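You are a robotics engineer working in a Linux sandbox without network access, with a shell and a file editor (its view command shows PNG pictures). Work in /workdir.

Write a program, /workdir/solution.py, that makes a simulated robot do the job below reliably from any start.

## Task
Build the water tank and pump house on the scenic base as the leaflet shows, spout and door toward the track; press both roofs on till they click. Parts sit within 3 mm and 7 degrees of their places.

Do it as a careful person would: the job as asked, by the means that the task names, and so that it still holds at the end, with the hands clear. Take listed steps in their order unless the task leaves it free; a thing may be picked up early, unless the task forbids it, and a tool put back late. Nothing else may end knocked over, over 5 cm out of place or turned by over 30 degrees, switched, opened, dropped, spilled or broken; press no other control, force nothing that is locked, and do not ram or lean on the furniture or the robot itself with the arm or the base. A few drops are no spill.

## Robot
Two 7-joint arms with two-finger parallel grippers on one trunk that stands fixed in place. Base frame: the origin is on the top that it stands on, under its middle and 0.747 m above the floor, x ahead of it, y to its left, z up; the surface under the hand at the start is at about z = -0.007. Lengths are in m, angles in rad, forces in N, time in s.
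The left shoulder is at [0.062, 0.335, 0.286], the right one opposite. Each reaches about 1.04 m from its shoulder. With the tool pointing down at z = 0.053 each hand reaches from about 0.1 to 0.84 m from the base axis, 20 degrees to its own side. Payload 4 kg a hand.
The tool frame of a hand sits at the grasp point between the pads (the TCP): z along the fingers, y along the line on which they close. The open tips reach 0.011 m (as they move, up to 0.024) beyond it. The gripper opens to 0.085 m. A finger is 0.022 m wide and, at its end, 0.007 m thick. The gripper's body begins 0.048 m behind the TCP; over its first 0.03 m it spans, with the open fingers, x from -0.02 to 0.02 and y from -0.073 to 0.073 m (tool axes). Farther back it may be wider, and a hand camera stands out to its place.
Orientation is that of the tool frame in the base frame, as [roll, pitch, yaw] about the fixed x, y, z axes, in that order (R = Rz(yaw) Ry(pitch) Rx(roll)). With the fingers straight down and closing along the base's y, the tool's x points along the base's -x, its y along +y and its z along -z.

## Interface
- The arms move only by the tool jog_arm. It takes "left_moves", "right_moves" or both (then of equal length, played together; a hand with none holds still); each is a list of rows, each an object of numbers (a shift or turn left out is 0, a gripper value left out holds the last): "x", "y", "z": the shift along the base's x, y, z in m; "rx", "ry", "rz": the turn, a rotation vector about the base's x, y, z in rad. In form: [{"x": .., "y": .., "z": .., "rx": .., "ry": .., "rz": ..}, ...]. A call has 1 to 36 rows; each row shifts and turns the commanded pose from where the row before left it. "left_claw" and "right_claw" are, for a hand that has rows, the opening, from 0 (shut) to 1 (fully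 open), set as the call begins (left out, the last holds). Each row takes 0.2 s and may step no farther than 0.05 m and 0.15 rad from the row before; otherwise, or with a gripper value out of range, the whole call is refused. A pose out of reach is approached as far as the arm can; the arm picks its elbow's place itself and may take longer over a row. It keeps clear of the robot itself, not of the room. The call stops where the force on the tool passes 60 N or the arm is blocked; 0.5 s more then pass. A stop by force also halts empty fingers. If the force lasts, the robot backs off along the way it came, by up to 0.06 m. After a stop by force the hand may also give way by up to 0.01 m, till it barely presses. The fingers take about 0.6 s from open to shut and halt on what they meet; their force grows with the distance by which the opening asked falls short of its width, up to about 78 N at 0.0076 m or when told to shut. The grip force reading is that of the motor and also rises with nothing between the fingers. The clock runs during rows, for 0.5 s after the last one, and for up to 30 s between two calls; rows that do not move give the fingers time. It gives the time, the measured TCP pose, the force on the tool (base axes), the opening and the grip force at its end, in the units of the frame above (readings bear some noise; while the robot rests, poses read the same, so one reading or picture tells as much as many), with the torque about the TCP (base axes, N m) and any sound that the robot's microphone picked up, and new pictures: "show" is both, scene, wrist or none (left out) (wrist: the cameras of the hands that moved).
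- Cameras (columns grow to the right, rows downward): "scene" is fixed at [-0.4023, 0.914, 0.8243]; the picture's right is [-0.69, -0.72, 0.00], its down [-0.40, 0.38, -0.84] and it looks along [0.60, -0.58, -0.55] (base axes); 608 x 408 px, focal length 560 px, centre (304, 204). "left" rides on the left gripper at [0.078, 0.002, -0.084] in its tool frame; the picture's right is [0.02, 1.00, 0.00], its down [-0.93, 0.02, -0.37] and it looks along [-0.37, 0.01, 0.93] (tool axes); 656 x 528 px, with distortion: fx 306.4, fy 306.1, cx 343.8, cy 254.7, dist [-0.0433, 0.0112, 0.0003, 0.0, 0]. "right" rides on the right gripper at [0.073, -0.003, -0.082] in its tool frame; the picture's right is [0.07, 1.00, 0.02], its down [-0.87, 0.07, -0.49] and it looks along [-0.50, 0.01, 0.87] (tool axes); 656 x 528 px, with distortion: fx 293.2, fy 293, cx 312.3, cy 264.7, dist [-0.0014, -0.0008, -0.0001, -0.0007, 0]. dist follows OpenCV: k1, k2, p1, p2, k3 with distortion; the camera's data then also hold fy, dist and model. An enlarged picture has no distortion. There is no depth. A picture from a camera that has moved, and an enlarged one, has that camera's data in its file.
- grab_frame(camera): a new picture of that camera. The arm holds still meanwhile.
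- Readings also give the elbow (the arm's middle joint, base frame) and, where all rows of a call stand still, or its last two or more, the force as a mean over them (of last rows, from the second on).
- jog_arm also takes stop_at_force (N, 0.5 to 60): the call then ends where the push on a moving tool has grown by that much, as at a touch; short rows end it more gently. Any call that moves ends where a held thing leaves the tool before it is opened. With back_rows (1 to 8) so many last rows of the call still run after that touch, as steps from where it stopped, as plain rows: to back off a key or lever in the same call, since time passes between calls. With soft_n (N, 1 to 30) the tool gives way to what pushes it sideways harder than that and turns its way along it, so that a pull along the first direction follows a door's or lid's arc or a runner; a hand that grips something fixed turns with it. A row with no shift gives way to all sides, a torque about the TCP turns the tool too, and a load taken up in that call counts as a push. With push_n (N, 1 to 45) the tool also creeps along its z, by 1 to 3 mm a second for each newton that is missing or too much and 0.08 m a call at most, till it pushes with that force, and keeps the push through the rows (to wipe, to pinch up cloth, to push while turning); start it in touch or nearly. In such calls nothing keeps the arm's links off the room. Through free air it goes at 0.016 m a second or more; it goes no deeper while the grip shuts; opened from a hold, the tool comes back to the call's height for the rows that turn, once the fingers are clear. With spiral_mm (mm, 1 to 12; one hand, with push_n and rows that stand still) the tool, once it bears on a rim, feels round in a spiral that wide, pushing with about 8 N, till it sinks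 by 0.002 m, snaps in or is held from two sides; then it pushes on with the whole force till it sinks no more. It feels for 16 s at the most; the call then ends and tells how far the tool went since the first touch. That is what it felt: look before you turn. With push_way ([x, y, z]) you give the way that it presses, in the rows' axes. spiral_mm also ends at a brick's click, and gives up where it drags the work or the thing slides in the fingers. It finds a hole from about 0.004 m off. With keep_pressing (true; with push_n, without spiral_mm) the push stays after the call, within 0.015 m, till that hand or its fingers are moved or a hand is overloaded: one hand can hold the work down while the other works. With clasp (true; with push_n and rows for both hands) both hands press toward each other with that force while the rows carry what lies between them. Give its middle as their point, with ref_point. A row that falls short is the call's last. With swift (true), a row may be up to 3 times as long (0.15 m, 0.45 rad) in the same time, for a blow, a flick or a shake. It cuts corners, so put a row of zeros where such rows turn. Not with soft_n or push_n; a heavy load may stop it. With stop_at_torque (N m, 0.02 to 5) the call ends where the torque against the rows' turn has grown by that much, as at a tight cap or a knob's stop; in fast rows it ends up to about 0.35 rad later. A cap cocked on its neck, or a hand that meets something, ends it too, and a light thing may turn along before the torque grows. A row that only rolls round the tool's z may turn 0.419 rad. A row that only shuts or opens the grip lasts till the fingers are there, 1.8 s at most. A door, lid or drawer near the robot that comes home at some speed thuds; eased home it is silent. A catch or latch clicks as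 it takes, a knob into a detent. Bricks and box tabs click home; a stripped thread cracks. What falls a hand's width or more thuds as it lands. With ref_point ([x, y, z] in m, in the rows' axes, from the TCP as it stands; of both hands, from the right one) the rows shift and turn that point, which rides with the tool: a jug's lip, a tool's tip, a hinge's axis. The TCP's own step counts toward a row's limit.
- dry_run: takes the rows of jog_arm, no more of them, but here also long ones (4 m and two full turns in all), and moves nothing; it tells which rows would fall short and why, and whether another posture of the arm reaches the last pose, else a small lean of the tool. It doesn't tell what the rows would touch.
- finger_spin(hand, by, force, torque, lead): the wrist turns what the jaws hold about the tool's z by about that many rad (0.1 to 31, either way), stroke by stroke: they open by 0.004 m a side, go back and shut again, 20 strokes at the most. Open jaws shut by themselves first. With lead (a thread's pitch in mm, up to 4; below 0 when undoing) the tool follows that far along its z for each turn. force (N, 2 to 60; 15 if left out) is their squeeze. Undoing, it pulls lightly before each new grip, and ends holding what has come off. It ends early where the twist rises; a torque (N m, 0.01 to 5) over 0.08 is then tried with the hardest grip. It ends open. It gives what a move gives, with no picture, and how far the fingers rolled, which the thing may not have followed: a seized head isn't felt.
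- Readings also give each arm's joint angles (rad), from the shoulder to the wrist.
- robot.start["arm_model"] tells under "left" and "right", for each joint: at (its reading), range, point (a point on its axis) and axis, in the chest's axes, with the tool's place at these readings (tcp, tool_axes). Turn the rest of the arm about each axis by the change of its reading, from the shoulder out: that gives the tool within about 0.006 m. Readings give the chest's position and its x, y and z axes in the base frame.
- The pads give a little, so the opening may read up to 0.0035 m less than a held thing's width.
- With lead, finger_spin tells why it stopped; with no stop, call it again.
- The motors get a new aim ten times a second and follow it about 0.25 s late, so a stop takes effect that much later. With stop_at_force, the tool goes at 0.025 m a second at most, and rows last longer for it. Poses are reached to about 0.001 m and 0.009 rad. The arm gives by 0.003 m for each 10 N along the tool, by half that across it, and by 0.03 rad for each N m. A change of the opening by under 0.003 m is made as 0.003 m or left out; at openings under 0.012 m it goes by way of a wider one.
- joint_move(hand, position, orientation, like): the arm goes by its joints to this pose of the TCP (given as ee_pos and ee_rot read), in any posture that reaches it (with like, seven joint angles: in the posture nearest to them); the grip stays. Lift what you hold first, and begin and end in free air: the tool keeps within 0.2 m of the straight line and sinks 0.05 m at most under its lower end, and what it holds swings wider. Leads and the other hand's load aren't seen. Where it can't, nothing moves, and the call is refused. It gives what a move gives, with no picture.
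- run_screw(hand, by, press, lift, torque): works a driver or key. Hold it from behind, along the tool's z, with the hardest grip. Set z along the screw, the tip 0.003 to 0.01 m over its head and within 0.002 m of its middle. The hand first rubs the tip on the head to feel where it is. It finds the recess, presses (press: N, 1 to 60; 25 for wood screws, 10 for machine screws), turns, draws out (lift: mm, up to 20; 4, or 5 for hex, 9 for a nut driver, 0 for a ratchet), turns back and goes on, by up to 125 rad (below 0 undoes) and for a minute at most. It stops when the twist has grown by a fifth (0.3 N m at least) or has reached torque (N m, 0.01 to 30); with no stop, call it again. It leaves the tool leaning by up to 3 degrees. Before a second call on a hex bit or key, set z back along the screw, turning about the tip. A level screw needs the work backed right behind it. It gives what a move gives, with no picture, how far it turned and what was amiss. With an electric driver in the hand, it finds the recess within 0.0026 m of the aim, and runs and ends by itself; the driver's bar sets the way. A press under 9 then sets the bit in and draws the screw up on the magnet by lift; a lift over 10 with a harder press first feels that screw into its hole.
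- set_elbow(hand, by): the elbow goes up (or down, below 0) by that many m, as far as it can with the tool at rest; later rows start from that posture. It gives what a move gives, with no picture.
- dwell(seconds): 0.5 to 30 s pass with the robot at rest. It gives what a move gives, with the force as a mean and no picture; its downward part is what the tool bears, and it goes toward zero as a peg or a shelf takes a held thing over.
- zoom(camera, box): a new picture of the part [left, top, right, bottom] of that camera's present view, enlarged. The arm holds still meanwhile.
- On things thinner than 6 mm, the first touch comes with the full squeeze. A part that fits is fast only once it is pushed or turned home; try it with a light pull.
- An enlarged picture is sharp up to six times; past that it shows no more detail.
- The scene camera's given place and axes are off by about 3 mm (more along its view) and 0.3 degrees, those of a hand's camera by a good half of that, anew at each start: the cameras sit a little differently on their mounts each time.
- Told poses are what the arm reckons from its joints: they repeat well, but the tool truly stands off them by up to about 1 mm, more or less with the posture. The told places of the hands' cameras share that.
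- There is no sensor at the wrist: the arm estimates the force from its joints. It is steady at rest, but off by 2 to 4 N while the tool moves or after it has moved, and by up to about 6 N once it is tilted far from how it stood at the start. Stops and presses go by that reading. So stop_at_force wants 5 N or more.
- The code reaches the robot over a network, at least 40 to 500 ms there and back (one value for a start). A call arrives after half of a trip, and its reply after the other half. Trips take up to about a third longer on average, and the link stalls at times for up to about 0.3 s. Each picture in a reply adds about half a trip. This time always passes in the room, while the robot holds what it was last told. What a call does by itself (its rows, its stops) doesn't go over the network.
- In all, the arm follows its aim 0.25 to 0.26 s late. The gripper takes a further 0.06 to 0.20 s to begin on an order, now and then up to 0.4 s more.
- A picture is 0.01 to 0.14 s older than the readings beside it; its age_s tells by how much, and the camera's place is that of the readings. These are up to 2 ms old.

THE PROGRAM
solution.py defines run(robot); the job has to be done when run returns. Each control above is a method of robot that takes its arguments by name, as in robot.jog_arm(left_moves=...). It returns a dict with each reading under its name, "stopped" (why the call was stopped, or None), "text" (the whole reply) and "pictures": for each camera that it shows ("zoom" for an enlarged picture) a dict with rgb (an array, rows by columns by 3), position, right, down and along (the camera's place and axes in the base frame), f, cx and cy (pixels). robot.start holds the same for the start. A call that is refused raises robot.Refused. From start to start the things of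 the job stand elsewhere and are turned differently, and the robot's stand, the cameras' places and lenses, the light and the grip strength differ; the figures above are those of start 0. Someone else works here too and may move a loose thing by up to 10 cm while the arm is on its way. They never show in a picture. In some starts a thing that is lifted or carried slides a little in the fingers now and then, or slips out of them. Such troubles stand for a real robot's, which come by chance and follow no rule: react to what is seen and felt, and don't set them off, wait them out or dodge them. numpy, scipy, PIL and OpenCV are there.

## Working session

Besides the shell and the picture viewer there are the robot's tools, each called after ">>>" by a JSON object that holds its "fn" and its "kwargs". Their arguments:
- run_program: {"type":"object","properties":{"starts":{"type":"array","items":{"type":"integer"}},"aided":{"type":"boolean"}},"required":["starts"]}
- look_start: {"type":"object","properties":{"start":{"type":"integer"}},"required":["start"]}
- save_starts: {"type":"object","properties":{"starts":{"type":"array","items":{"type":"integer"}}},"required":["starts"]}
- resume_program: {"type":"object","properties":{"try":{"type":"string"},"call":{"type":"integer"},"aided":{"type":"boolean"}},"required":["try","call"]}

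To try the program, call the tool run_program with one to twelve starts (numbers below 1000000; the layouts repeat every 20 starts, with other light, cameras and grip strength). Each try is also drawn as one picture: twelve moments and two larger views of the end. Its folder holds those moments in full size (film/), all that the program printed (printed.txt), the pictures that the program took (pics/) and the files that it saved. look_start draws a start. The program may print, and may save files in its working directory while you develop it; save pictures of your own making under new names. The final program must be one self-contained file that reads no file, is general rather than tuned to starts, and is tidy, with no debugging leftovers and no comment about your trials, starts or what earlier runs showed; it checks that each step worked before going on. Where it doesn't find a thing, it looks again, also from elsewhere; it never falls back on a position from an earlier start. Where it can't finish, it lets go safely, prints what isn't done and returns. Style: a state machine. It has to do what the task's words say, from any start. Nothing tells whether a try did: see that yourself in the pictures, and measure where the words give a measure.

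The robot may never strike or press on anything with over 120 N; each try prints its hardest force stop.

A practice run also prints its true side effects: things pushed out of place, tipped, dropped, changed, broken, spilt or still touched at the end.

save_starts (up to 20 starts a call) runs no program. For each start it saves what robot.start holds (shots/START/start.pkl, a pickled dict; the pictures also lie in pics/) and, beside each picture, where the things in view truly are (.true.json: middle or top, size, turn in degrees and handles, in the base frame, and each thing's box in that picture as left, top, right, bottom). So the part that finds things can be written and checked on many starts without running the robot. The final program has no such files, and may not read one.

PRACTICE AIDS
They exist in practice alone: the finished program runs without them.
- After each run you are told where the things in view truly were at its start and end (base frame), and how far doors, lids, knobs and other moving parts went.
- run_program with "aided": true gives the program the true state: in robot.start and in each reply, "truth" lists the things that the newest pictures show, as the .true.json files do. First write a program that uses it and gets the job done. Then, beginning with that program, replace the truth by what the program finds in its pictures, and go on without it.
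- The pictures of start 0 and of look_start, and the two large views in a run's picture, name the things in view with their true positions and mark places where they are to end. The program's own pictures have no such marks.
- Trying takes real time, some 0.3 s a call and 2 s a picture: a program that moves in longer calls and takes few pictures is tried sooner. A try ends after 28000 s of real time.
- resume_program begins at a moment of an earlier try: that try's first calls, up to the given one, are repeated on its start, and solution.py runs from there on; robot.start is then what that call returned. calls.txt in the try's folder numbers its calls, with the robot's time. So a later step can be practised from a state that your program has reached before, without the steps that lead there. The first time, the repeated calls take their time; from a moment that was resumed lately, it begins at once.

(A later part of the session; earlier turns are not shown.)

```bash
cd /workdir; cat dev/src/a_geometry.py dev/src/b_kit.py
```

```text
"""Builds the water stop kit: the water tank and the pump house on the scenic base.

Every part has a solid model.  The hand cameras find the parts by colour and outline and fit the
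models to their edges.  A planner picks a grip that is clear at both ends of the way, and each part
is measured in the fingers against the base before it goes into its seat.  `Build` at the end of the
file is the state machine that leads through the leaflet's steps.
"""
import functools
import itertools
from dataclasses import dataclass, field, replace
from enum import Enum, auto

import cv2
import numpy as np
from scipy import ndimage
from scipy.spatial import ConvexHull
from scipy.spatial.distance import cdist
from scipy.spatial.transform import Rotation

MM = 1e-3
X, Y, Z = np.eye(3)


# ---------------------------------------------------------------------------------------------
# Poses and solids
# ---------------------------------------------------------------------------------------------

def norm(v):
    return np.linalg.norm(v, axis=-1)


def unit(v):
    return v / np.maximum(norm(v), 1e-12)[..., None]


def pose_of(place=(0, 0, 0), turn=(0, 0, 0)):
    """A 4 x 4 pose from a place and a rotation vector or matrix."""
    pose = np.eye(4)
    turn = np.asarray(turn, float)
    pose[:3, :3] = turn if turn.ndim == 2 else Rotation.from_rotvec(turn).as_matrix()
    pose[:3, 3] = place
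    return pose


def spin(axis, angle):
    return pose_of(turn=axis * angle)


def shifted(pose, by):
    return pose_of(by) @ pose


def inverse(pose):
    return pose_of(-pose[:3, :3].T @ pose[:3, 3], pose[:3, :3].T)


def carry(pose, points):
    return np.asarray(points) @ pose[:3, :3].T + pose[:3, 3]


def turn_between(first, second):
    return Rotation.from_matrix(second[:3, :3] @ first[:3, :3].T).as_rotvec()


def swing(first, second):
    """The least turn that takes one direction to another."""
    return pose_of(turn=Rotation.align_vectors([second], [first])[0].as_matrix())


def span(low, high, step):
    return np.linspace(low, high, max(2, int(np.ceil(abs(high - low) / step - 1e-6)) + 1))


def grid(*axes):
    return np.stack(np.meshgrid(*axes, indexing="ij"), -1).reshape(-1, len(axes))


class Solid:
    """The convex hull of some corners (in mm), all in one paint."""

    def __init__(self, corners, paint=None):
        hull = ConvexHull(np.asarray(corners, float))
        alike = np.abs(hull.equations[:, None] - hull.equations[None]).max(-1) < 1e-4
        first, face = np.unique(alike.argmax(1), return_inverse=True)
        points = hull.points * MM
        self.paint = paint
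        self.corners = points[hull.vertices]
        self.middle = self.corners.mean(0)
        self.radius = norm(self.corners - self.middle).max()
        self.planes = hull.equations[first] * [1, 1, 1, MM]
        self.triangles = points[hull.simplices]
        self.normals = hull.equations[:, :3]
        self.edges = [(*points[np.delete(hull.simplices[i], k)], self.normals[i], self.normals[j])
                      for i, row in enumerate(hull.neighbors) for k, j in enumerate(row)
                      if face[i] < face[j]]


class Shape:
    """A union of solids, with sample points on its edges and on its skin."""

    def __init__(self, solids, edge_step=1.2 * MM, skin_step=1.5 * MM):
        self.solids = solids
        self.planes = [s.planes.astype(np.float32) for s in solids]
        self.corners = np.concatenate([s.corners for s in solids])
        self.middle = Z * (self.corners.min(0) + self.corners.max(0)) / 2
        self.radius = norm(self.corners - self.middle).max()
        self._sample_edges(edge_step)
        self._sample_skin(skin_step)

    def _sample_edges(self, step):
        rows, paints, lengths = [], [], []
        for solid in self.solids:
            for start, end, left, right in solid.edges:
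                count = int(np.clip(np.ceil(norm(end - start) / step), 1, 60))
                rows += [(start + (end - start) * (k + 0.5) / count, unit(end - start), left, right)
                         for k in range(count)]
                paints += [solid.paint] * count
                lengths += [norm(end - start) / count] * count
        point, way, left, right = np.array(rows).transpose(1, 0, 2)
        out, across = unit(left + right), unit(left - right)
        inside = np.array([self.gaps(point + 0.05 * MM * probe) < 0 for probe in (out, across, -across)])
        same_paint = np.array(paints)[:, None] == np.array([s.paint for s in self.solids])
        exposed = ~(inside & same_paint).any((0, 2)) & ~inside.any(2).all(0)
        self.edge_point, self.edge_way = point[exposed], way[exposed]
        self.edge_left, self.edge_right = left[exposed], right[exposed]
        self.edge_length = np.array(lengths)[exposed]
        self.edge_sharp = (self.edge_left * self.edge_right).sum(1) < np.cos(0.6)

    def _sample_skin(self, step):
        triangles = np.concatenate([s.triangles for s in self.solids])
        normals = np.concatenate([s.normals for s in self.solids])
        paints = np.array([s.paint for s in self.solids for _ in s.normals], object)
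        sides = triangles[:, 1:] - triangles[:, :1]
        area = np.cumsum(norm(np.cross(sides[:, 0], sides[:, 1])) / 2)
        index = np.searchsorted(area, np.arange(step ** 2 / 2, area[-1], step ** 2))
        share = np.outer(np.arange(1, len(index) + 1), [0.7548777, 0.5698403]) % 1
        share = np.where(share.sum(1, keepdims=True) > 1, 1 - share, share)
        point = triangles[index, 0] + np.einsum("nk,nkd->nd", share, sides[index])
        exposed = self.gap(point + 0.1 * MM * normals[index]) > 0
        self.skin_point, self.skin_normal = point[exposed], normals[index][exposed]
        self.skin_paint = paints[index][exposed]
        self.area = exposed.sum() * step ** 2

    def gaps(self, points):
        """How far each point lies outside each solid (a lower bound; negative inside)."""
        points = np.r_[points.T, [np.ones(len(points))]].astype(np.float32)
        return np.array([(planes @ points).max(0) for planes in self.planes]).T

    def gap(self, points):
        return self.gaps(points).min(1)

    def hides(self, eye, points):
        """Which points cannot be seen from the eye because the shape is in the way."""
        hidden = np.zeros(len(points), bool)
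        sights = unit(points - eye)
        for solid in self.solids:
            toward = solid.middle - eye
            maybe = np.flatnonzero((toward @ toward - (sights @ toward) ** 2 < solid.radius ** 2) & ~hidden)
            if not len(maybe):
                continue
            normal, offset = solid.planes[:, :3], solid.planes[:, 3:] + 0.02 * MM
            at_point = normal @ (points[maybe] - 0.15 * MM * sights[maybe]).T + offset
            at_eye = normal @ eye[:, None] + offset
            crossing = at_point / (at_point - at_eye + 1e-15)
            enter, leave = np.where(at_point > 0, crossing, 0).max(0), np.where(at_eye > 0, crossing, 1).min(0)
            hidden[maybe] = (enter < leave) & ~((at_point > 0) & (at_eye > 0)).any(0)
        return hidden


@dataclass(eq=False)
class Body:
    """A shape at a pose."""
    shape: Shape
    pose: np.ndarray
    scale: float = 1.0

    @classmethod
    def placed(cls, shape, placing):
        scale = norm(placing[:3, 0])
        return cls(shape, placing / [scale, scale, scale, 1], scale)

    @property
    def placing(self):
        return self.pose * [self.scale, self.scale, self.scale, 1]

    def at(self, pose):
        return Body(self.shape, pose, self.scale)

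    def outward(self, points):
        return carry(self.pose, np.asarray(points) * self.scale)

    def inward(self, points):
        return carry(inverse(self.pose), points) / self.scale

    @property
    def middle(self):
        return self.outward(self.shape.middle)

    @property
    def corners(self):
        return self.outward(self.shape.corners)

    @property
    def radius(self):
        return self.shape.radius * self.scale

    @property
    def cloud(self):
        return self.outward(np.concatenate([self.shape.edge_point[self.shape.edge_sharp],
                                            self.shape.skin_point[::2]]))

    def spread(self, count):
        """A few points from all over the skin."""
        skin = self.shape.skin_point
        return self.outward(skin[np.linspace(0, len(skin) - 1, count).astype(int)])

    def gap(self, points):
        return self.shape.gap(self.inward(points)) * self.scale

    def hides(self, eye, points):
        return self.shape.hides(self.inward(eye), self.inward(points))


def box(x, y, z, paint=None):
    """Each of x, y and z is a range, or a width about zero."""
    return Solid(grid(*[side if np.ndim(side) else (-side / 2, side / 2) for side in (x, y, z)]), paint)


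def block(x, y, z, paint, foot=0.0, head=0.0, at=(0, 0)):
    """A box with its bottom edges chamfered by `foot` and its top edges by `head`."""
    levels = ((z[0], foot), (z[0] + foot, 0), (z[1] - head, 0), (z[1], head))
    return Solid([(at[0] + i * (x / 2 - cut), at[1] + j * (y / 2 - cut), height)
                  for height, cut in levels for i in (-1, 1) for j in (-1, 1)], paint)


def lathe(profile, paint=None, sides=32, pose=np.eye(4)):
    """A round solid from (radius, height) pairs."""
    angles = np.arange(sides) * 2 * np.pi / sides
    return Solid(carry(pose, [(r * np.cos(a), r * np.sin(a), z) for r, z in profile for a in angles]), paint)


def rod(start, end, radii, paint=None, sides=8):
    way = np.subtract(end, start, dtype=float)
    return lathe(zip(radii, (0, norm(way))), paint, sides, shifted(swing(Z, way), start))


def socket(x, y, wall, z, lead, paint, at=(0, 0)):
    """Four walls, x by y outside, with a lead-in on the inner side at the height z[1]."""
    sunk = z[1] - np.sign(z[1] - z[0]) * lead
    section = ((0, z[0]), (0, z[1]), (wall - lead, z[1]), (wall, sunk), (wall, z[0]))
    walls = []
    for side in (-1, 1):
        walls.append([(side * (x / 2 - d), end * y / 2, h) for d, h in section for end in (-1, 1)])
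        walls.append([(end * (x / 2 - wall), side * (y / 2 - d), h) for d, h in section for end in (-1, 1)])
    return [Solid(np.add(corners, (*at, 0)), paint) for corners in walls]
from src.a_geometry import *  # DEV


# ---------------------------------------------------------------------------------------------
# The kit, in mm at its nominal size.  Each part's z runs up from its foot, its x along the track.
# ---------------------------------------------------------------------------------------------

TOWER, HOUSE = np.array([-62.0, 14.0]), np.array([72.0, 20.0])
LADDER_HOLDER = np.array([79.0, -46.0, 6.0])
CORNERS = grid((-1, 1), (-1, 1))

# How each paint looks: the mean and spread of log(red / green), log(blue / green) and log(brightness).
PAINTS = {
    "black": ((0.05, -0.20, 3.2), (0.15, 0.18, 0.5)),
    "brick": ((0.48, -0.25, 4.0), (0.14, 0.14, 0.6)),
    "ballast": ((0.04, -0.14, 4.4), (0.08, 0.13, 0.6)),
    "concrete": ((0.02, -0.14, 4.8), (0.07, 0.13, 0.7)),
    "deck": ((0.15, -0.25, 4.6), (0.08, 0.14, 0.5)),
    "door": ((-0.50, -0.58, 3.5), (0.22, 0.22, 0.7)),
    "grass": ((-0.07, -0.80, 4.4), (0.12, 0.28, 0.6)),
    "green": ((-0.29, -0.28, 4.0), (0.09, 0.13, 0.5)),
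    "paper": ((0.00, -0.10, 5.0), (0.08, 0.12, 0.5)),
    "peg": ((0.35, -0.45, 3.8), (0.13, 0.18, 0.7)),
    "plug": ((0.06, -0.18, 4.6), (0.08, 0.13, 0.7)),
    "post": ((0.35, -0.42, 3.2), (0.18, 0.22, 0.6)),
    "red": ((0.80, -0.30, 3.6), (0.24, 0.22, 0.8)),
    "slate": ((-0.02, -0.02, 4.1), (0.06, 0.09, 0.5)),
    "timber": ((0.20, -0.30, 3.4), (0.11, 0.16, 0.7)),
    "white": ((0.05, -0.22, 4.9), (0.10, 0.16, 0.6)),
    "wood": ((0.19, -0.36, 4.7), (0.10, 0.16, 0.6)),
    "yellow": ((0.25, -0.80, 4.3), (0.13, 0.24, 0.8)),
    "zinc": ((0.10, -0.30, 4.2), (0.18, 0.30, 0.8)),
}


def tower_site_solids():
    sockets = ((0, 23.8, 23.8), (-22, 14.8, 57.8), (22, 14.8, 57.8), (38.3, 17.8, 18.8))
    return [wall for along, x, y in sockets for wall in socket(x, y, 2.5, (0, 7), 1.2, "concrete", (along, 0))]


def house_site_solids():
    posts = ((4.1, 4.1, 36, 1.2, (24.4, 18.4)), (3.2, 3.2, 30, 1.2, (21, 15)),
             (8.6, 1.8, 36, 0.7, (23.9, 21.3)), (1.8, 8.6, 36, 0.7, (27.3, 17.9)))
    return [block(45.2, 33.2, (0, 6), "concrete", head=1.2), *socket(57.8, 45.8, 2.5, (0, 6), 1.2, "concrete"),
            *[block(x, y, (0, height), "post", head=cut, at=corner * at)
              for x, y, height, cut, at in posts for corner in CORNERS]]


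def base_solids():
    sites = [Solid(solid.corners / MM + (*place, 0), solid.paint)
             for place, solids in ((TOWER, tower_site_solids()), (HOUSE, house_site_solids())) for solid in solids]
    return [box(280, 160, (-20, -0.3)), box(280, (-33, 80), (-0.3, 0), "grass"),
            box(280, (-77, -33), (-0.3, 0.1), "ballast"), box(280, (-80, -77), (-0.3, 0), "grass"), *sites]


def tank_board_solids():
    holders = (((-86, -46), 14.8, 57.8), ((-38, -46), 14.8, 57.8), (LADDER_HOLDER[:2], 17.8, 18.8))
    return [box(236, 176, (0, 6), "wood")] + [
        wall for at, x, y in holders for wall in socket(x, y, 2.5, (6, 15), 1.2, "peg", at)]


def house_board_solids():
    racks = (((-48, -11), (19.5, 4)), ((-48, -62), (19.5, 4)), ((32, -36), (4, 13.5)), ((80, -36), (4, 13.5)))
    return [box(200, 176, (0, 6), "wood")] + [block(4, 4, (6, 22), "peg", head=1, at=middle + corner * apart)
                                              for middle, apart in racks for corner in CORNERS]


def leaflet_solids():
    sheet = [(x, y + back, z) for x in (-210, 210) for y, z in ((-67.5, 0), (67.5, 265)) for back in (0, 3)]
    return [Solid(sheet, "paper")]


def casing_solids():
    return [block(18.1, 18.1, (0, 51.4), "red", foot=0.8)]


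def frame_solids():
    posts = [block(4.7, 4.4, (8, 47), "timber", at=(0, y)) for y in (-23.6, 0, 23.6)]
    return [block(9, 52, (0, 9), "timber", foot=0.8), block(5, 52, (46, 52), "timber", head=0.8), *posts]


def platform_solids():
    return [box(55, 58, (5, 8.4), "timber"), box(54.9, 57.9, (8, 8.45), "deck"),
            *socket(55, 58, 2.4, (5, 0), 1.2, "timber"), *socket(37.5, 37.5, 2.2, (8.4, 12.4), 1.2, "timber")]


def plank_solids():
    return [box(24, (y, y + 0.6), (8.3, 8.4), "deck") for y in np.arange(-12, 12, 1.2)]


def spout_solids():
    return [box(10, (-29.1, -24), (5.2, 11.2), "black"),
            rod((0, -28.8, 8.1), (0, -41.3, 37.2), (2.7, 1.8), "zinc", 12)]


def tank_solids():
    angles = np.linspace(0, 2 * np.pi, 33)
    rim = [Solid([(r * np.cos(a), r * np.sin(a), z) for r in (23.2, 26.2) for z in (38, 48) for a in pair], "red")
           for pair in itertools.pairwise(angles)]
    return [block(32.4, 32.4, (0, 4.6), "timber", foot=0.8), lathe([(26.2, 4.6), (26.2, 38)], "red"), *rim,
            lathe([(23.1, 37), (23.1, 38.2)]), *spout_solids()]


def round_roof_solids():
    return [lathe([(21.2, 0), (22.7, 1.5), (22.7, 6)], "plug"),
            lathe([(28.5, 6), (28.5, 8.6), (6.4, 18.1)], "green"), lathe([(6.4, 18), (6.4, 26.6)], sides=16),
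            lathe([(7, 26.6), (0.3, 30.1)], "green", 16)]


def ladder_solids(blurred=False):
    rails = [block(2.6, 1.4, (8, 100), "white", at=(0, y)) for y in (-5.8, 5.8)]
    rungs = [box(1, 11, (z - 0.5, z + 0.5), "white") for z in np.linspace(13, 99, 22)]
    foot = block(12, 13, (0, 9), "concrete", foot=0.8)
    return [foot, box(2.6, 13, (8, 100), "white")] if blurred else [foot, *rails, *rungs]


def wall_solids(length, windows=(), door=False):
    solids = [block(length, 3, (0, 35.6), "yellow", foot=0.5)]
    for x in windows:
        solids.append(block(11, 4.1, (14.9, 29.9), "white", at=(x, 0)))
        solids += [block(4, 4.35, z, "black", at=(x + side, 0))
                   for side in (-2.4, 2.4) for z in ((16, 22), (22.8, 28.8))]
    if door:
        solids += [box(19, 4.1, (6.6, 31.5), "post"), box(16.6, 4.35, (6.6, 30.3), "door")]
    return solids


def gabled_roof_solids():
    section = [(side * y, z) for y, z in ((22.6, 4.8), (22.6, 6.4), (0, 18.8)) for side in (-1, 1)]
    slopes = [Solid([(x, y, z - down) for x in (-29, 29) for y, z in ((0, 20.5), (eave, 7.4))
                     for down in (0, 1.7)], "slate") for eave in (-24.5, 24.5)]
    return [block(44, 32, (0, 4.8), "plug", foot=1.2), *slopes,
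            Solid([(x, y, z) for x in (-28.1, 28.1) for y, z in section], "yellow"),
            box(13, 13, (12, 20.7), "concrete"), *socket(16.9, 16.9, 2.05, (12, 25.7), 1.2, "concrete")]


def chimney_solids():
    return [block(12, 12, (0, 20.8), "brick", foot=0.8), box(13.1, 13.1, (20.8, 22.8), "concrete"),
            box(6.8, 6.8, (22, 22.95), "black")]


@dataclass
class Pinch:
    """A place where the pads can take a part: between two faces `width` apart along `axis`."""
    axis: np.ndarray
    width: float
    point: tuple
    cost: float = 0.0


@dataclass
class Mark:
    """A small feature by which alone a part's poses after some `turns` differ.

    It is sought beside the part's `bulk`, if one is given, and should show with the quality `needed`.
    """
    shape: Shape
    turns: list
    bulk: Shape = None
    needed: float = -np.inf


@dataclass(eq=False)
class Kind:
    """A sort of thing.  It looks the same after a turn about its z by a full circle over `turns`.

    From afar it may look like a `sketch`.
    """
    name: str
    solids: list
    turns: int = 1
    pinches: list = ()
    step: float = 1.2 * MM
    mark: Mark = None
    sketch: Shape = None

    def shape(self):
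        return Shape(self.solids, self.step, 1.25 * self.step)

    @property
    def slender(self):
        return self.shape.middle[2] > 0.95 * self.shape.radius

    @property
    def symmetries(self):
        return [spin(Z, 2 * np.pi * k / self.turns) for k in range(self.turns)]

    def turn_apart(self, first, second):
        return min(norm(turn_between(first.pose @ turn, second.pose)) for turn in self.symmetries)


def pinches_along(axis, width, heights, cost=0.0):
    return [Pinch(axis, width, (0, 0, z), cost + 0.3 * k) for k, z in enumerate(heights)]


def wall_kind(name, length, **trim):
    pinches = (pinches_along(Y, 4.2, (31, 18, 9)) + pinches_along(X, length, (30, 18, 6), 2)
               + pinches_along(Z, 35.6, (17.8,), 2))
    return Kind(name, wall_solids(length, **trim), 2, pinches)


BASE = Kind("scenic base", base_solids(), step=2 * MM)
TOWER_SITE, HOUSE_SITE = Kind("tank footings", tower_site_solids()), Kind("house footings", house_site_solids())
BOARDS = (Kind("tank parts board", tank_board_solids(), step=2 * MM),
          Kind("house parts board", house_board_solids(), step=2 * MM))
LEAFLET = Kind("leaflet", leaflet_solids(), step=8 * MM)
CASING = Kind("pipe casing", casing_solids(), 4, pinches_along(X, 18, (43, 26, 9)),
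              mark=Mark(Shape([box(18.3, 18.3, (47.1, 47.4), "red")]), [pose_of(), pose_of(51.4 * MM * Z, np.pi * X)]))
FRAME = Kind("timber frame", frame_solids(), 2,
             pinches_along(Y, 52, (45, 26, 5)) + pinches_along(X, 5, (51,), 0.6)
             + [Pinch(X, 5, (0, 21, 48), 1), Pinch(X, 9, (0, 0, 4), 1), Pinch(Z, 52, (0, 0, 26), 1)])
PLATFORM = Kind("tank platform", platform_solids(), 2,
                pinches_along(X, 55, (8.5, 4)) + pinches_along(Y, 58, (8.5, 4)),
                mark=Mark(Shape(plank_solids()), [pose_of(), spin(Z, np.pi / 2)]))
TANK = Kind("water tank", tank_solids(), 1,
            [pinch for angle in np.radians((0, 20, -20, 40, -40, 60, -60))
             for pinch in pinches_along(carry(spin(Z, angle), X), 52, (36, 24, 14), 0.2 * abs(angle))],
            mark=Mark(Shape(spout_solids()), [spin(Z, angle) for angle in span(0, 2 * np.pi, 0.01)],
                      Shape([lathe([(27, 4), (27, 48.5)])], 5 * MM, 5 * MM), 0.45))
ROUND_ROOF = Kind("round roof", round_roof_solids(), 16,
                  [Pinch(X, 13.8, (0, 0, 26.5)), Pinch(X, 57, (0, 0, 7.3), 2), Pinch(X, 45.4, (0, 0, 3), 2)])
LADDER = Kind("ladder", ladder_solids(), 2,
              pinches_along(Y, 13, (92, 50, 20)) + pinches_along(X, 2.6, (92, 50), 0.5),
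              sketch=Shape(ladder_solids(blurred=True)))
DOOR_WALL = wall_kind("door wall", 44, door=True)
BACK_WALL = wall_kind("two-window wall", 44, windows=(-11, 11))
END_WALL = wall_kind("end wall", 32, windows=(0,))
WALLS = (DOOR_WALL, BACK_WALL, END_WALL)
GABLED_ROOF = Kind("gabled roof", gabled_roof_solids(), 2,
                   [Pinch(Y, 16.9, (0, 0, 24.5)), Pinch(X, 16.9, (0, 0, 25.5), 0.5),
                    Pinch(X, 58, (0, 0, 13), 2), Pinch(Y, 49, (0, 0, 6.5), 3),
                    Pinch(X, 44, (0, 0, 2.4), 2), Pinch(X, 44, (0, 12, 2.4), 2), Pinch(Y, 32, (0, 0, 2.4), 2)])
CHIMNEY = Kind("chimney", chimney_solids(), 4, pinches_along(X, 13, (18, 11, 5)), 0.8 * MM)
```

```bash
cd /workdir; cat dev/src/c_vision.py dev/src/d_search.py; cat dev/build.py
```

```text
from src.b_kit import *  # DEV


# ---------------------------------------------------------------------------------------------
# Pictures, and fitting a body to the edges in them
# ---------------------------------------------------------------------------------------------

@dataclass(eq=False)
class View:
    """An undistorted picture and its camera's pose.

    Nothing is looked for behind the bodies in `screens`, nor on the rims and fittings of the `slabs`.
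    """
    rgb: np.ndarray
    pose: np.ndarray
    focal: float
    centre: np.ndarray
    screens: list = field(default_factory=list)
    slabs: list = field(default_factory=list)

    @property
    def eye(self):
        return self.pose[:3, 3]

    @property
    def tones(self):
        """The picture in the terms of PAINTS."""
        logs = np.log(cv2.GaussianBlur(self.rgb.astype(np.float32), (0, 0), 0.6) + 6)
        return cv2.transform(logs, np.array([[1, -1, 0], [0, -1, 1], [1 / 3, 1 / 3, 1 / 3]]))

    def commonness(self):
        """For each pixel, the share of the picture that has about its colour."""
        cells = (cv2.GaussianBlur(self.tones, (0, 0), 1) - np.float32([-1, -1.6, 1.5])) / np.float32([0.03, 0.04, 0.15])
        cells = np.clip(cells, 0, 63).astype(np.int32) @ np.int32([64 ** 2, 64, 1])
        counts = np.bincount(cells.ravel(), minlength=64 ** 3)
        shares = ndimage.uniform_filter(counts.reshape((64,) * 3) / counts.sum(), 3) * 27
        return shares.astype(np.float16).ravel()[cells]

    def uncovered(self):
        def hull(body, solid):
            pixels = self.project(body.outward(solid.corners))
            return cv2.convexHull(np.clip(pixels, -30000, 30000).astype(np.int32))

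        mask = np.ones(self.rgb.shape[:2], np.uint8)
        for body in self.screens + self.slabs:
            for solid in body.shape.solids:
                if body in self.screens or solid.radius < 50 * MM:
                    cv2.fillConvexPoly(mask, hull(body, solid), 0)
        for body in self.slabs:
            cv2.polylines(mask, [hull(body, body.shape.solids[0])], True, 0, 18)
        return mask

    def project(self, points):
        local = (points - self.eye) @ self.pose[:3, :3]
        return self.centre + self.focal * local[..., :2] / np.maximum(local[..., 2:], 1e-3)

    def rays(self, pixels):
        flat = (pixels - self.centre) / self.focal
        return np.concatenate([flat, np.ones_like(flat[..., :1])], -1) @ self.pose[:3, :3].T

    def on_level(self, pixels, height):
        rays = self.rays(pixels)
        return self.eye + rays * (height - self.eye[2]) / np.minimum(rays[..., 2:], -0.02)

    def contains(self, pixels, border=3):
        size = np.array(self.rgb.shape[1::-1])
        return ((pixels >= border) & (pixels < size - border)).all(-1)

    def pixel_size(self, point):
        return max((point - self.eye) @ self.pose[:3, 2], 0.02) / self.focal

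    def sees(self, points, others=()):
        pixels = self.project(points)
        seen = self.contains(pixels)
        seen[seen] = self.uncovered[tuple(pixels[seen].round().astype(int).T[::-1])] > 0
        for body in others:
            seen[seen] = ~body.hides(self.eye, points[seen])
        return seen


def outline(body, eye):
    """The edge samples that may show from the eye, and which of them have a face turned away."""
    shape = body.shape
    sight = body.inward(eye) - shape.edge_point
    left, right = (sight * shape.edge_left).sum(1) > 0, (sight * shape.edge_right).sum(1) > 0
    index = np.flatnonzero((left != right) | (shape.edge_sharp & left))
    return index, (left != right)[index]


def sample(image, pixels):
    flat = pixels.reshape(len(pixels), -1, 2).astype(np.float32)
    values = cv2.remap(image, flat, None, cv2.INTER_LINEAR, borderMode=cv2.BORDER_REPLICATE)
    return values.reshape(pixels.shape[:-1] + image.shape[2:])


class Trace:
    """The picture's edges that lie across a body's edges, within `reach` to either side."""
    STEPS = 9

    def __init__(self, body, view, others, reach):
        index, rim = outline(body, view.eye)
        seen = view.sees(body.outward(body.shape.edge_point[index]), (body, *others))
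        self.view, self.rim = view, rim[seen]
        self.points = body.shape.edge_point[index[seen]]
        if len(self.points):
            self._search(body, body.shape.edge_way[index[seen]], reach)

    def _search(self, body, ways, reach):
        view, world = self.view, body.outward(self.points)
        self.pixels = view.project(world)
        self.pixel_size = view.pixel_size(world.mean(0))
        along = view.project(body.outward(self.points + ways * MM)) - self.pixels
        self.share = np.minimum(norm(along) * self.pixel_size / MM, 1) * np.where(self.rim, 1, 0.5)
        along = unit(along)
        self.across = along[:, ::-1] * [1, -1]
        step = max(reach / self.pixel_size / self.STEPS, 0.5)
        self.reach = step * self.STEPS
        image = cv2.GaussianBlur(view.rgb.astype(np.float32), (0, 0), max(0.8 * step, 0.7))
        offsets = np.arange(-self.STEPS - 2, self.STEPS + 3) * step
        taps = np.arange(-2, 3) * max(step, 0.3 * MM / self.pixel_size)
        strip = sample(image, self.pixels[:, None, None] + offsets[:, None, None] * self.across[:, None, None]
                       + taps[:, None] * along[:, None, None])
        profile = strip.mean(2)
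        change = norm(profile[:, 2:] - profile[:, :-2])
        skew = norm(strip[:, 1:-1, -1] - strip[:, 1:-1, 0]) * step / taps[-1]
        before, here, after = change[:, :-2], change[:, 1:-1], change[:, 2:]
        contrast = (here - 1.5 * skew[:, 1:-1]) / (norm(profile[:, 2:-2]) + 40) / min(step, 1.5)
        peak = (here > before) & (here >= after) & (contrast > 0)
        self.strength = peak * contrast ** 2 / (contrast ** 2 + 0.035 ** 2)
        bend = np.minimum(before - 2 * here + after, -1e-6)
        self.found = offsets[2:-2] + step * np.clip((before - after) / (2 * bend), -0.5, 0.5)

    def match(self, body, slack):
        """For each sample: its place, how many pixels off its best edge lies, and the trust in that."""
        world = body.outward(self.points)
        moved = ((self.view.project(world) - self.pixels) * self.across).sum(1)
        miss = self.found - moved[:, None]
        trust = self.strength * np.exp(-0.5 * (miss / (slack * self.reach)) ** 2)
        best = np.arange(len(world)), trust.argmax(1)
        return world, miss[best], trust[best]

    def pull(self, world):
        """Pixels across each edge for a metre's shift along each axis."""
        view = self.view
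        local = (world - view.eye) @ view.pose[:3, :3]
        inward = -(self.across * local[:, :2]).sum(1) / local[:, 2]
        return np.c_[self.across, inward] @ view.pose[:3, :3].T * (view.focal / local[:, 2:])

    def weights(self, trust):
        blur = max(1.0, 0.15 * self.reach, 0.12 * MM / self.pixel_size)
        return trust * self.share / (3 * blur ** 2)


@dataclass
class Leeway:
    """How far a body may shift along and turn about some axes, and grow, from where it is expected."""
    shift: tuple
    turn: tuple = 0.0
    growth: float = 0.0
    axes: np.ndarray = field(default_factory=lambda: np.eye(3))

    @property
    def sizes(self):
        return np.maximum(np.r_[np.ones(3) * self.shift * MM, np.ones(3) * self.turn, self.growth], 1e-6)

    def apply(self, shape, placings, offsets):
        """Moves placings (poses that include the scale) about the shape's middle."""
        turns = Rotation.from_rotvec(offsets[:, 3:6] @ self.axes.T).as_matrix()
        moved = placings.copy()
        moved[:, :3, :3] = turns @ placings[:, :3, :3] * (1 + offsets[:, 6, None, None])
        moved[:, :3, 3] += (placings - moved)[:, :3, :3] @ shape.middle + offsets[:, :3] @ self.axes.T
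        return moved

    def moved(self, body, offset):
        return Body.placed(body.shape, self.apply(body.shape, body.placing[None], offset[None])[0])


def fit(expected, offset, leeway, views, others, reach):
    """Improves the offset that moves a body onto its edges.  Also gives the share of them that was found."""
    stiffness, body = 1 / leeway.sizes ** 2, leeway.moved(expected, offset)
    for level in np.geomspace(reach, 0.5 * MM, 2 + int(2 * np.log(reach / (0.5 * MM)))):
        traces = [trace for view in views if len((trace := Trace(body, view, others, level)).points)]
        for slack in (0.7, 0.5, 0.35, 0.25, 0.25):
            normal, right = np.diag(stiffness), -stiffness * offset
            for trace in traces:
                world, miss, trust = trace.match(body, slack)
                pull, lever = trace.pull(world), world - body.middle
                slope = np.c_[pull @ leeway.axes, np.cross(lever, pull) @ leeway.axes, (lever * pull).sum(1)]
                weighed = slope.T * trace.weights(trust)
                normal, right = normal + weighed @ slope, right + weighed @ miss
            offset = offset + np.linalg.solve(normal, right)
            body = leeway.moved(expected, offset)
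    samples = sum(trace.share.sum() for trace in traces)
    return offset, sum(trace.share @ trace.match(body, 0.4)[2] for trace in traces) / max(samples, 10)
from src.c_vision import *  # DEV


# ---------------------------------------------------------------------------------------------
# Finding a body: many trial poses are judged by outline and paint, and the best are improved
# ---------------------------------------------------------------------------------------------

RANDOM = np.random.default_rng(0)
SIDES = unit(np.array([cell for cell in grid(*[range(-4, 5)] * 3) if 3.6 < norm(cell) < 4.6]))
PROBES = 96


def draw(weights, count):
    """Indices in a random order, each about as often as its weight says."""
    marks = (np.arange(count) + 0.5) / count * np.sum(weights)
    return RANDOM.permutation(np.searchsorted(np.cumsum(weights), marks))


@functools.cache
def paints_of(shape):
    return sorted({solid.paint for solid in shape.solids} - {None})


@functools.cache
def probes(shape, side):
    """Points that show from one of SIDES: on edges, and on paint (weight > 0) or just beside it (< 0).

    The last result is how much that side tells: little, if the shape is seen edge-on.
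    """
    eye = shape.middle + SIDES[side] * max(0.2, 3 * shape.radius)
    index, rim = outline(Body(shape, np.eye(4)), eye)
    length = shape.edge_length[index] * norm(np.cross(shape.edge_way[index], SIDES[side]))
    edges = index[draw(length * np.where(rim, 1, 0.4), 5 * PROBES)]
    edges = edges[~shape.hides(eye, shape.edge_point[edges])]
    facing = np.maximum((shape.skin_normal * unit(eye - shape.skin_point)).sum(1) - 0.1, 1e-9)
    skin = draw(facing * shape.skin_paint.astype(bool), 10 * PROBES)
    skin = skin[np.argsort(hidden := shape.hides(eye, shape.skin_point[skin]))[:max(1, (~hidden).sum())]]
    paint = np.searchsorted(paints_of(shape), shape.skin_paint[skin].astype(str))
    on = draw(np.bincount(paint)[paint] ** -0.5, PROBES * 2 // 3)
    across = unit(np.cross(shape.edge_way[edges], SIDES[side])) * max(1.2 * MM, shape.radius / 22)
    beside = RANDOM.permutation(np.r_[shape.edge_point[edges] + across, shape.edge_point[edges] - across])
    beside = np.resize(beside[~shape.hides(eye, 2 * beside - eye)], (PROBES // 3, 3))
    nearest = (unit(beside - eye) @ unit(shape.skin_point[skin] - eye).T).argmax(1)
    order = np.argsort(np.r_[np.arange(len(on)), 2 * np.arange(len(beside)) + 1.5])
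    edges = np.resize(edges, PROBES)
    points = np.stack([shape.edge_point[edges], shape.edge_point[edges] + MM * shape.edge_way[edges],
                       np.r_[shape.skin_point[skin[on]], beside][order]])
    return (points.astype(np.float32), np.r_[paint[on], paint[nearest]][order],
            np.r_[np.full(len(on), 1.5), np.full(len(beside), -1.5)][order], np.clip(8 * facing.mean(), 0.35, 1))


class Evidence:
    """A picture's edge directions and its likeness to a shape's paints, in cells of the size `grain`."""

    def __init__(self, shape, view, place, grain):
        self.shape, self.view = shape, view
        pixel = view.pixel_size(place)
        full = np.array(view.rgb.shape[1::-1])
        self.size = np.maximum(np.round(full * min(1, pixel / grain)), 8).astype(int)
        zoom = self.size / full
        lens = np.r_[np.c_[np.diag(view.focal * zoom), (view.centre + 0.5) * zoom + 1], [Z]]
        self.camera = lens @ inverse(view.pose)[:3]
        tones, commonness, uncovered = (cv2.resize(np.float32(image), self.size, interpolation=cv2.INTER_AREA)
                                        for image in (view.tones, view.commonness, view.uncovered))
        smooth = cv2.GaussianBlur(tones * np.float32([2, 2, 1]), (0, 0), 0.7)
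        right, down = (cv2.Sobel(smooth, -1, *order, scale=1 / 8) for order in ((1, 0), (0, 1)))
        power = (right ** 2 + down ** 2).sum(2) + 0.04 ** 2
        layers = [uncovered, (right ** 2 - down ** 2).sum(2) / power, 2 * (right * down).sum(2) / power]
        rare = 1 / (1 + (commonness * np.float32(full.prod() * pixel ** 2 / (0.6 * shape.area))) ** 2)
        for paint in paints_of(shape):
            mean, spread = np.float32(PAINTS[paint])
            layers.append(rare / (1 + ((((tones - mean) / spread) ** 2).sum(2) / 4) ** 2))
        self.percents = np.array([np.pad(np.int8(np.rint(100 * layer)), 1).ravel() for layer in layers])

    def read(self, layer, cells=slice(None)):
        """Layer 0 is what lies uncovered, 1 and 2 hold the edge directions, and the rest the paints."""
        return self.percents[layer, cells] * np.float32(0.01)

    def judge(self, placings, count):
        """For each placing, the summed agreement of its probes with the picture, and how many it shows."""
        total, shown = np.zeros((2, len(placings)))
        middles = placings[:, :3] @ np.r_[self.shape.middle, 1]
        border = self.shape.radius / self.view.pixel_size(middles.mean(0))
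        near = np.flatnonzero(self.view.contains(self.view.project(middles), -0.7 * border))
        if not len(near):
            return total, shown
        toward = np.einsum("ni,nij->nj", self.view.eye - middles[near], placings[near, :3, :3])
        sides, which = np.unique((toward @ SIDES.T).argmax(1), return_inverse=True)
        points, paints, weights, telling = map(np.array, zip(*[probes(self.shape, side) for side in sides]))
        cameras = (self.camera @ placings[near]).astype(np.float32)
        points = points[:, :, :count].reshape(len(sides), -1, 3).transpose(0, 2, 1)[which]
        x, y, depth = (cameras[..., :3] @ points + cameras[..., 3:]).reshape(-1, 3, 3, count).transpose(1, 2, 0, 3)
        x, y = np.array([x, y]) / np.maximum(depth, 0.01)
        edge, skin = (np.clip(y[::2], 0, self.size[1] + 1).astype(np.int32) * (self.size[0] + 2)
                      + np.clip(x[::2], 0, self.size[0] + 1).astype(np.int32))
        dx, dy = x[1] - x[0], y[1] - y[0]
        along = (self.read(1, edge) * (dy * dy - dx * dx) - self.read(2, edge) * 2 * dx * dy) / (dx**2 + dy**2 + 1e-9)
        alike = self.read(3 + paints[which, :count], skin) * weights[which, :count]
        on_edge, on_skin = self.read(0, edge), self.read(0, skin)
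        total[near] = telling[which] * (np.maximum(along, 0) * on_edge + alike * on_skin).sum(1)
        shown[near] = telling[which] * (on_edge + on_skin).sum(1)
        return total, shown


def judge(evidence, placings, count=PROBES):
    """How well each placing agrees with the pictures, and how far they show enough of it to tell.

    Pictures from the same eye together count as one.
    """
    totals, showns = np.swapaxes([each.judge(placings, count) for each in evidence], 0, 1)
    eyes = [each.view.eye for each in evidence]
    shares = showns / ((cdist(eyes, eyes) < 2 * MM) @ showns + 1e-9)
    total, shown = (shares * totals).sum(0), (shares * showns).sum(0)
    enough = np.minimum(shown / (0.7 * count * np.sqrt(len(evidence))), 1)
    return enough * total / (shown + 0.1 * count), enough


@dataclass
class Sighting:
    body: Body
    quality: float


def search(kind, guesses, leeway, views, others=(), blanks=(), ground=lambda points: -1.0):
    """The best few sightings that can be reached from guessed placings, within a leeway and above the ground.

    What already showed in `blanks`, views of the same ground without the thing, does not count.
    Nor, for a slender thing, do lines that run on beyond its ends.
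    """
    shape, sizes = kind.shape, leeway.sizes
    levers = np.r_[1, 1, 1, [0.6 * shape.radius] * 4]
    place = (guesses[:, :3] @ np.r_[shape.middle, 1]).mean(0)
    fine = max(shape.radius / 100, 0.3 * MM)
    coarse = np.clip((sizes * levers).max() / 2, fine, shape.radius / 20)
    offsets = np.zeros((len(guesses), 7))
    unmoved = [(guesses[0], offsets[0])] * (len(guesses) == 1)
    beyonds = [pose_of(end * shape.middle) for end in (-2.1, 2.1) if kind.slender and len(guesses) >= 100]
    if len(guesses) < 100:
        guesses = np.repeat(guesses, 1500 // len(guesses), 0)
        offsets = RANDOM.normal(size=(len(guesses), 7)) * RANDOM.uniform(0, 1.3, (len(guesses), 1)) * sizes
    extremes = shape.corners[np.unique((shape.corners @ grid(*[(-1, 0, 1)] * 3).T).argmax(0))]

    def doubt(placings, count=PROBES):
        rivals = [judge(evidence, placings @ beyond, count)[0] for beyond in beyonds]
        rivals += [judge(background, placings, count)[0]] if blanks else []
        points = extremes @ placings[:, :3, :3].transpose(0, 2, 1) + placings[:, None, :3, 3]
        sunk = np.maximum((ground(points) - points[..., 2]).max(1) - 2.5 * MM, 0)
        return 0.8 * (np.max([np.full(len(placings), 0.15), *rivals], 0) - 0.15) + 0.03 * sunk / MM

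    def merit(starts, steps, count):
        placings = leeway.apply(shape, starts, steps)
        agreement = judge(evidence, placings, count)[0] - doubt(placings, count)
        return agreement - 0.004 * ((steps / sizes) ** 2).sum(1)

    for grain, climbers, count in zip(np.geomspace(coarse, fine, 4), (160, 50, 20, 10), (32, 48, 96, 96)):
        look = kind.sketch if kind.sketch and grain > 1.2 * fine else shape
        evidence, background = ([Evidence(look, view, place, grain) for view in each] for each in (views, blanks))
        if len(guesses) > 4000:
            merits = [merit(guesses[k:k + 4000], offsets[k:k + 4000], 12) for k in range(0, len(guesses), 4000)]
            kept = np.argsort(-np.concatenate(merits))[:4000]
            guesses, offsets = guesses[kept], offsets[kept]
        merits = merit(guesses, offsets, count)
        kept = distinct(kind, leeway.apply(shape, guesses, offsets), merits, 2 * grain, others)[:climbers]
        guesses, offsets, merits = guesses[kept], offsets[kept], merits[kept]
        tries = 800 // climbers
        for stride in (2, 1.4, 1, 0.7) * bool(len(kept)):
            steps = RANDOM.normal(size=(len(kept), tries, 7)) * RANDOM.integers(2, size=(len(kept), tries, 7))
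            steps = offsets[:, None] + steps * np.minimum(stride * grain / levers, sizes / 2)
            tried = merit(np.repeat(guesses, tries, 0), steps.reshape(-1, 7), count).reshape(-1, tries)
            better = np.flatnonzero(tried.max(1) > merits)
            offsets[better], merits[better] = steps[better, tried[better].argmax(1)], tried[better].max(1)
    finalists = distinct(kind, leeway.apply(shape, guesses, offsets), merits, 2 * coarse, others)[:3]
    sightings = []
    for guess, offset in [*zip(guesses[finalists], offsets[finalists]), *unmoved]:
        expected = Body.placed(shape, guess)
        offset, support = fit(expected, offset, leeway, views, others, 4 * fine)
        body = leeway.moved(expected, offset)
        (likeness,), (enough,) = judge(evidence, body.placing[None])
        agreement = (enough * support + likeness) / 2 - doubt(body.placing[None])[0]
        likeliness = 0.02 * body.pose[2, 2] - 0.004 * ((offset / sizes) ** 2).sum()
        sightings.append(Sighting(body, agreement + likeliness))
    return sorted(sightings, key=lambda sighting: -sighting.quality)


def distinct(kind, placings, merits, apart, others):
    """Indices of the placings by falling merit, without near twins and without those inside other bodies.

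    A placing ranks lower, the more better ones there are at about its place.
    """
    order = np.argsort(-merits)[:1500]
    shape, placings = kind.shape, placings[order]
    middles = placings[:, :3] @ np.r_[shape.middle, 1]
    heading = kind.turns * np.arctan2(placings[:, 1, 0], placings[:, 0, 0])
    turn = np.c_[placings[:, :3, 2], np.c_[np.cos(heading), np.sin(heading)] * (kind.turns < 8) / kind.turns]
    first = np.sort(np.unique(np.round(np.c_[middles, turn * shape.radius / 2] / apart), True, axis=0)[1])
    core = np.c_[shape.skin_point[::len(shape.skin_point) // 12][:12], np.ones(12)]
    for other in others:
        near = first[norm(middles[first] - other.middle) < other.radius]
        if len(near) and other.radius < 0.1:
            points = (placings[near, :3] @ core.T).transpose(0, 2, 1).reshape(-1, 3)
            first = np.setdiff1d(first, near[(other.gap(points) < 1.5 * MM).reshape(-1, 12).mean(1) > 0.45])
    crowd = np.tril(cdist(middles[first], middles[first]) < 0.6 * shape.radius).sum(1)
    return order[first][np.argsort(0.05 * np.log(crowd) - merits[order[first]])]


def resting_guesses(kind, scale, places, views, upright=True, count=30000):
    """Placings that rest on some of the places, the more often the more of the kind's paint shows there."""
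    shape = kind.shape
    hull = Solid(shape.corners / MM)
    sides = hull.triangles[:, 1:] - hull.triangles[:, :1]
    rests = np.array([swing(-Z if upright else normal, -Z)[:3, :3] for normal in hull.normals])
    rest = draw(norm(np.cross(sides[:, 0], sides[:, 1])), len(places))
    middles = places - np.outer((rests[:, 2] @ (shape.corners - shape.middle).T).min(1)[rest] * scale, Z)
    logs, seen = np.zeros((2, len(places)))
    for view in views:
        evidence = Evidence(shape, view, middles.mean(0), np.sqrt(shape.area) / 60)
        layers = evidence.read(slice(None))
        alike = (layers[3:].max(0) * norm(layers[1:3].T)).reshape(evidence.size[::-1] + 2)
        shown = view.sees(middles)
        x, y, depth = evidence.camera @ np.c_[middles, np.ones(len(places))][shown].T
        logs[shown] += np.log(cv2.GaussianBlur(alike, (0, 0), 8)[np.int32(y / depth), np.int32(x / depth)] + 1e-3)
        seen += shown
    chosen = draw(np.exp(2 * logs / np.maximum(seen, 1)) * (seen > 0) + 1e-9, count)
    headings = Rotation.from_rotvec(np.outer(RANDOM.uniform(0, 2 * np.pi, count), Z)).as_matrix()
    placings = np.tile(np.eye(4), (count, 1, 1))
    placings[:, :3, :3] = headings @ rests[rest[chosen]] * scale
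    placings[:, :3, 3] = middles[chosen] - placings[:, :3, :3] @ shape.middle
    return placings


def lookalikes(body):
    """Placings of a body turned about its middle by right angles, which are easily taken for each other."""
    turns = np.array([pose_of(turn=turn) for turn in Rotation.create_group("O").as_matrix()])
    about = pose_of(body.shape.middle)
    return body.placing @ about @ turns @ inverse(about)


def turned_to_mark(mark, body, views, loyalty=0.04):
    """A sighting of the body in that one of its otherwise equal poses in which its mark shows best."""
    if not mark:
        return Sighting(body, 1.0)
    bulk = [replace(body, shape=mark.bulk)] if mark.bulk else []
    evidence = [Evidence(mark.shape, replace(view, screens=view.screens + bulk), body.middle, 0.3 * MM)
                for view in views]
    placings = body.placing @ np.array(mark.turns)
    merits = judge(evidence, placings)[0]
    best = np.argmax(merits + 0.15 * placings[:, 2, 2] + loyalty * (np.arange(len(merits)) == 0))
    return Sighting(Body.placed(body.shape, placings[best]), merits[best])
"""build.py [final] [key=value ...] [snap=runs/X/s/N_STATE.pkl] [hook=file.py]: concatenate src to ../solution.py. '# DEV' lines are always dropped, '# LOG' lines are dropped in final."""
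import sys,glob,re,base64,os
args=sys.argv[1:]; final='final' in args
files=sorted(glob.glob('src/[a-y]_*.py'))+([] if final else ['src/z_debug.py'])
out=''
for f in files:
    t=''.join(l for l in open(f) if not l.rstrip().endswith('# DEV') and not(final and l.rstrip().endswith('# LOG')))
    out+=t.strip('\n')+'\n\n\n'
cfg=''
for k,v in (a.split('=',1) for a in args if '=' in a):
    if k=='snap': cfg+=f"CFG['snap']={base64.b64encode(open(v,'rb').read())!r};CFG['call']={os.path.basename(v).split('_')[0]}\n"
    elif k=='hook': cfg+=open(v).read()+"\nCFG['hook']=hook\n"
    else: cfg+=f"CFG[{k!r}]={v}\n"
out=out.replace('#CFG#\n',cfg)
open('../solution.py','w').write(out.rstrip()+'\n'); compile(out,'s','exec'); print(out.count('\n'),'lines')
if not final: open('sol.py','w').write(out)
```

```bash
cd /workdir; for s in 202 204 209; do echo "== $s"; grep -v '^\s*$' runs/017_start$s/printed.txt | cut -c1-160 | head -12; done; grep -n -B3 -A6 REFUSED runs/017_start202/log.txt | cut -c1-140 | head -30; grep -n -B12 -A3 "spiral 3.1" runs/017_start209/log.txt | cut -c1-250 | head -20
```

```text
== 202
carry: stopped (left hand): the held thing left the tool; the commanded pose is now the measured one
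The water tank and the pump house are built.
real 1867 s, cpu 269 s, 191 pictures, 364 MB
== 204
take: the chimney is no longer where it was
inspect: the chimney is not where it seemed to be
The water tank and the pump house are built.
real 1713 s, cpu 249 s, 194 pictures, 336 MB
== 209
carry: stopped (left hand): the held thing left the tool; the commanded pose is now the measured one
carry: stopped (right hand): the held thing left the tool; the commanded pose is now the measured one
insert: the chimney caught on the way in
The water tank and the pump house are built.
real 1955 s, cpu 309 s, 221 pictures, 324 MB
264-    253 jog l [ 0.  0. 40.] stop_at_force=12.00 -> [467.9 390.7  61.4] F[ 0.  -0.7  0. ] w55.9 g49   
265-HAND_OVER call 253 t=488 real=884 tank platform
266-    254 jog l [  0.   0. 120.] stop_at_force=12.00 -> [467.4 390.3 180.8] F[-1.2 -1.9  0.5] w55.9 g49   
267:    REFUSED joint_move it found no way there; nothing moved
268-    256 joi l   -> [404.6 175.8 175.7] F[-0.8 -3.6  0.2] w55.9 g49   
269-    257 joi l   -> [362.6  14.1 264.9] F[-1.1 -4.5 -0.2] w55.9 g49   
270-    258 joi r   -> [399.7 -32.3 411.6] F[ 1.9 -0.8  0.5] w85.2 g0   
271-  m96 sight tank platform g1 p93+2 q=0.81 0.81 0.81 moved [-1.3 -1.1 -0.5] [ 0.5 -0.  -0.2] err [-0.2 -0.1 -0.4] yaw 0.4 tilt 100/99
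272:    REFUSED joint_move it found no way there; nothing moved
273-    264 joi r   -> [358.1 -72.1 279.5] F[ 1.2 -1.6 -0.2] w85.2 g0   
274:    REFUSED joint_move it found no way there; nothing moved
275-    266 joi r   -> [349.9 -87.  256.8] F[1.8 0.  0.2] w85.2 g0   
276-    267 joi r   -> [ 357.5 -104.4  241.8] F[-0.1 -0.8  0.2] w85.2 g0   
277-    268 jog r [ 0.8 44.3  7.6] stop_at_force=12.00 -> [357.9 -59.3 249.5] F[-0.3 -0.8  0.2] w85.2 g0   
278-  m97 sight tank platform g1 p95+1 q=0.67 0.67 0.67 0.67 moved [ 0.2 -0.2 -0.1] [-0.  -0.2  0. ] err [ 0.  -0.4 -0.4] yaw 0.4 tilt 99/99
279-    271 jog r  right_claw=0.84 -> [358.1 -59.6 249.4] F[-0.3 -0.8  0.2] w71.2 g0   
280-    272 jog r [ 0.4 24.   4.5] stop_at_force=12.00 -> [358.4 -35.5 254.5] F[ 0.5 -0.3  0. ] w71.2 g0   
771-  m237 sight chimney g1 p212+2 q=0.70 0.70 0.67 0.60 moved [1.  0.2 3. ] [-0.   8.   0.3] err [1.8 0.7 3.6] yaw 0.5 tilt 8/1
772-  # miss 4.7
773-    680 jog r [-4.2  0.3 -3.3] stop_at_force=12.00 -> [341.  -60.  104.8] F[-0.8  0.6 -0.8] w12.5 g30   
774-  m238 register gabled roof g1 p214+1 q=0.68 moved [ 0.1 -0.   0.2] [ 0. -0. -0.] err [0.7 0.9 1.6] yaw 0.3 tilt 0/0
775-  m239 register gabled roof g1 p215+1 q=0.70 moved [-1.4  1.9  0.8] [-0.  0. -0.] err [-0.8  2.9  2.1] yaw 0.3 tilt 0/0
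776-  m240 sight chimney g1 p214+2 q=0.65 0.62 0.60 0.60 moved [ 0.1 -0.3 -0.1] [-0.  -2.6  0.1] err [0.8 0.1 3.9] yaw 0.5 tilt 3/8
777-  # miss 0.6
778-    684 jog r [ 0.9 -0.2  0.1] stop_at_force=12.00 -> [341.9 -60.3 105. ] F[-2.7 -1.2 -1.9] w12.5 g30   
779-INSERT call 684 t=1329 real=1865 chimney
780-    685 jog r [-0.1  0.3 -9.9] stop_at_force=8.00 -> [341.9 -60.2  99.3] F[-2.6 -0.1  0.5] w12.5 g30  in row 8 (right hand): the force on the tool changed by as much as was asked; the commanded pose now l {'stopped in row 8 (right hand)': "the fo
781-  # short 3.2
782-    686 jog r  push_n=8.00 spiral_mm=2.00 -> [341.9 -60.3  99.2] F[-0.7  0.   7. ] w12.5 g30   {'the right tool went since the first touch': [-0.0002, -0.0003, 0.0]}
783:  # spiral 3.1
784-RECOVER call 686 t=1348 real=1908 chimney
785-    688 jog r [ 0.  0. 50.]  -> [338.6 -61.6 143.9] F[-4.4 -0.6 -3.1] w12.5 g30   
786-CHOOSE call 688 t=1351 real=1914 chimney
--
800-INSERT call 700 t=1370 real=1941 chimney
801-    701 jog r [-0.3 -0.6 -9.7] stop_at_force=8.00 -> [344.9 -60.1  98.9] F[-1.2  0.8 -1.1] w12.5 g30   
802-  # short -0.3
```

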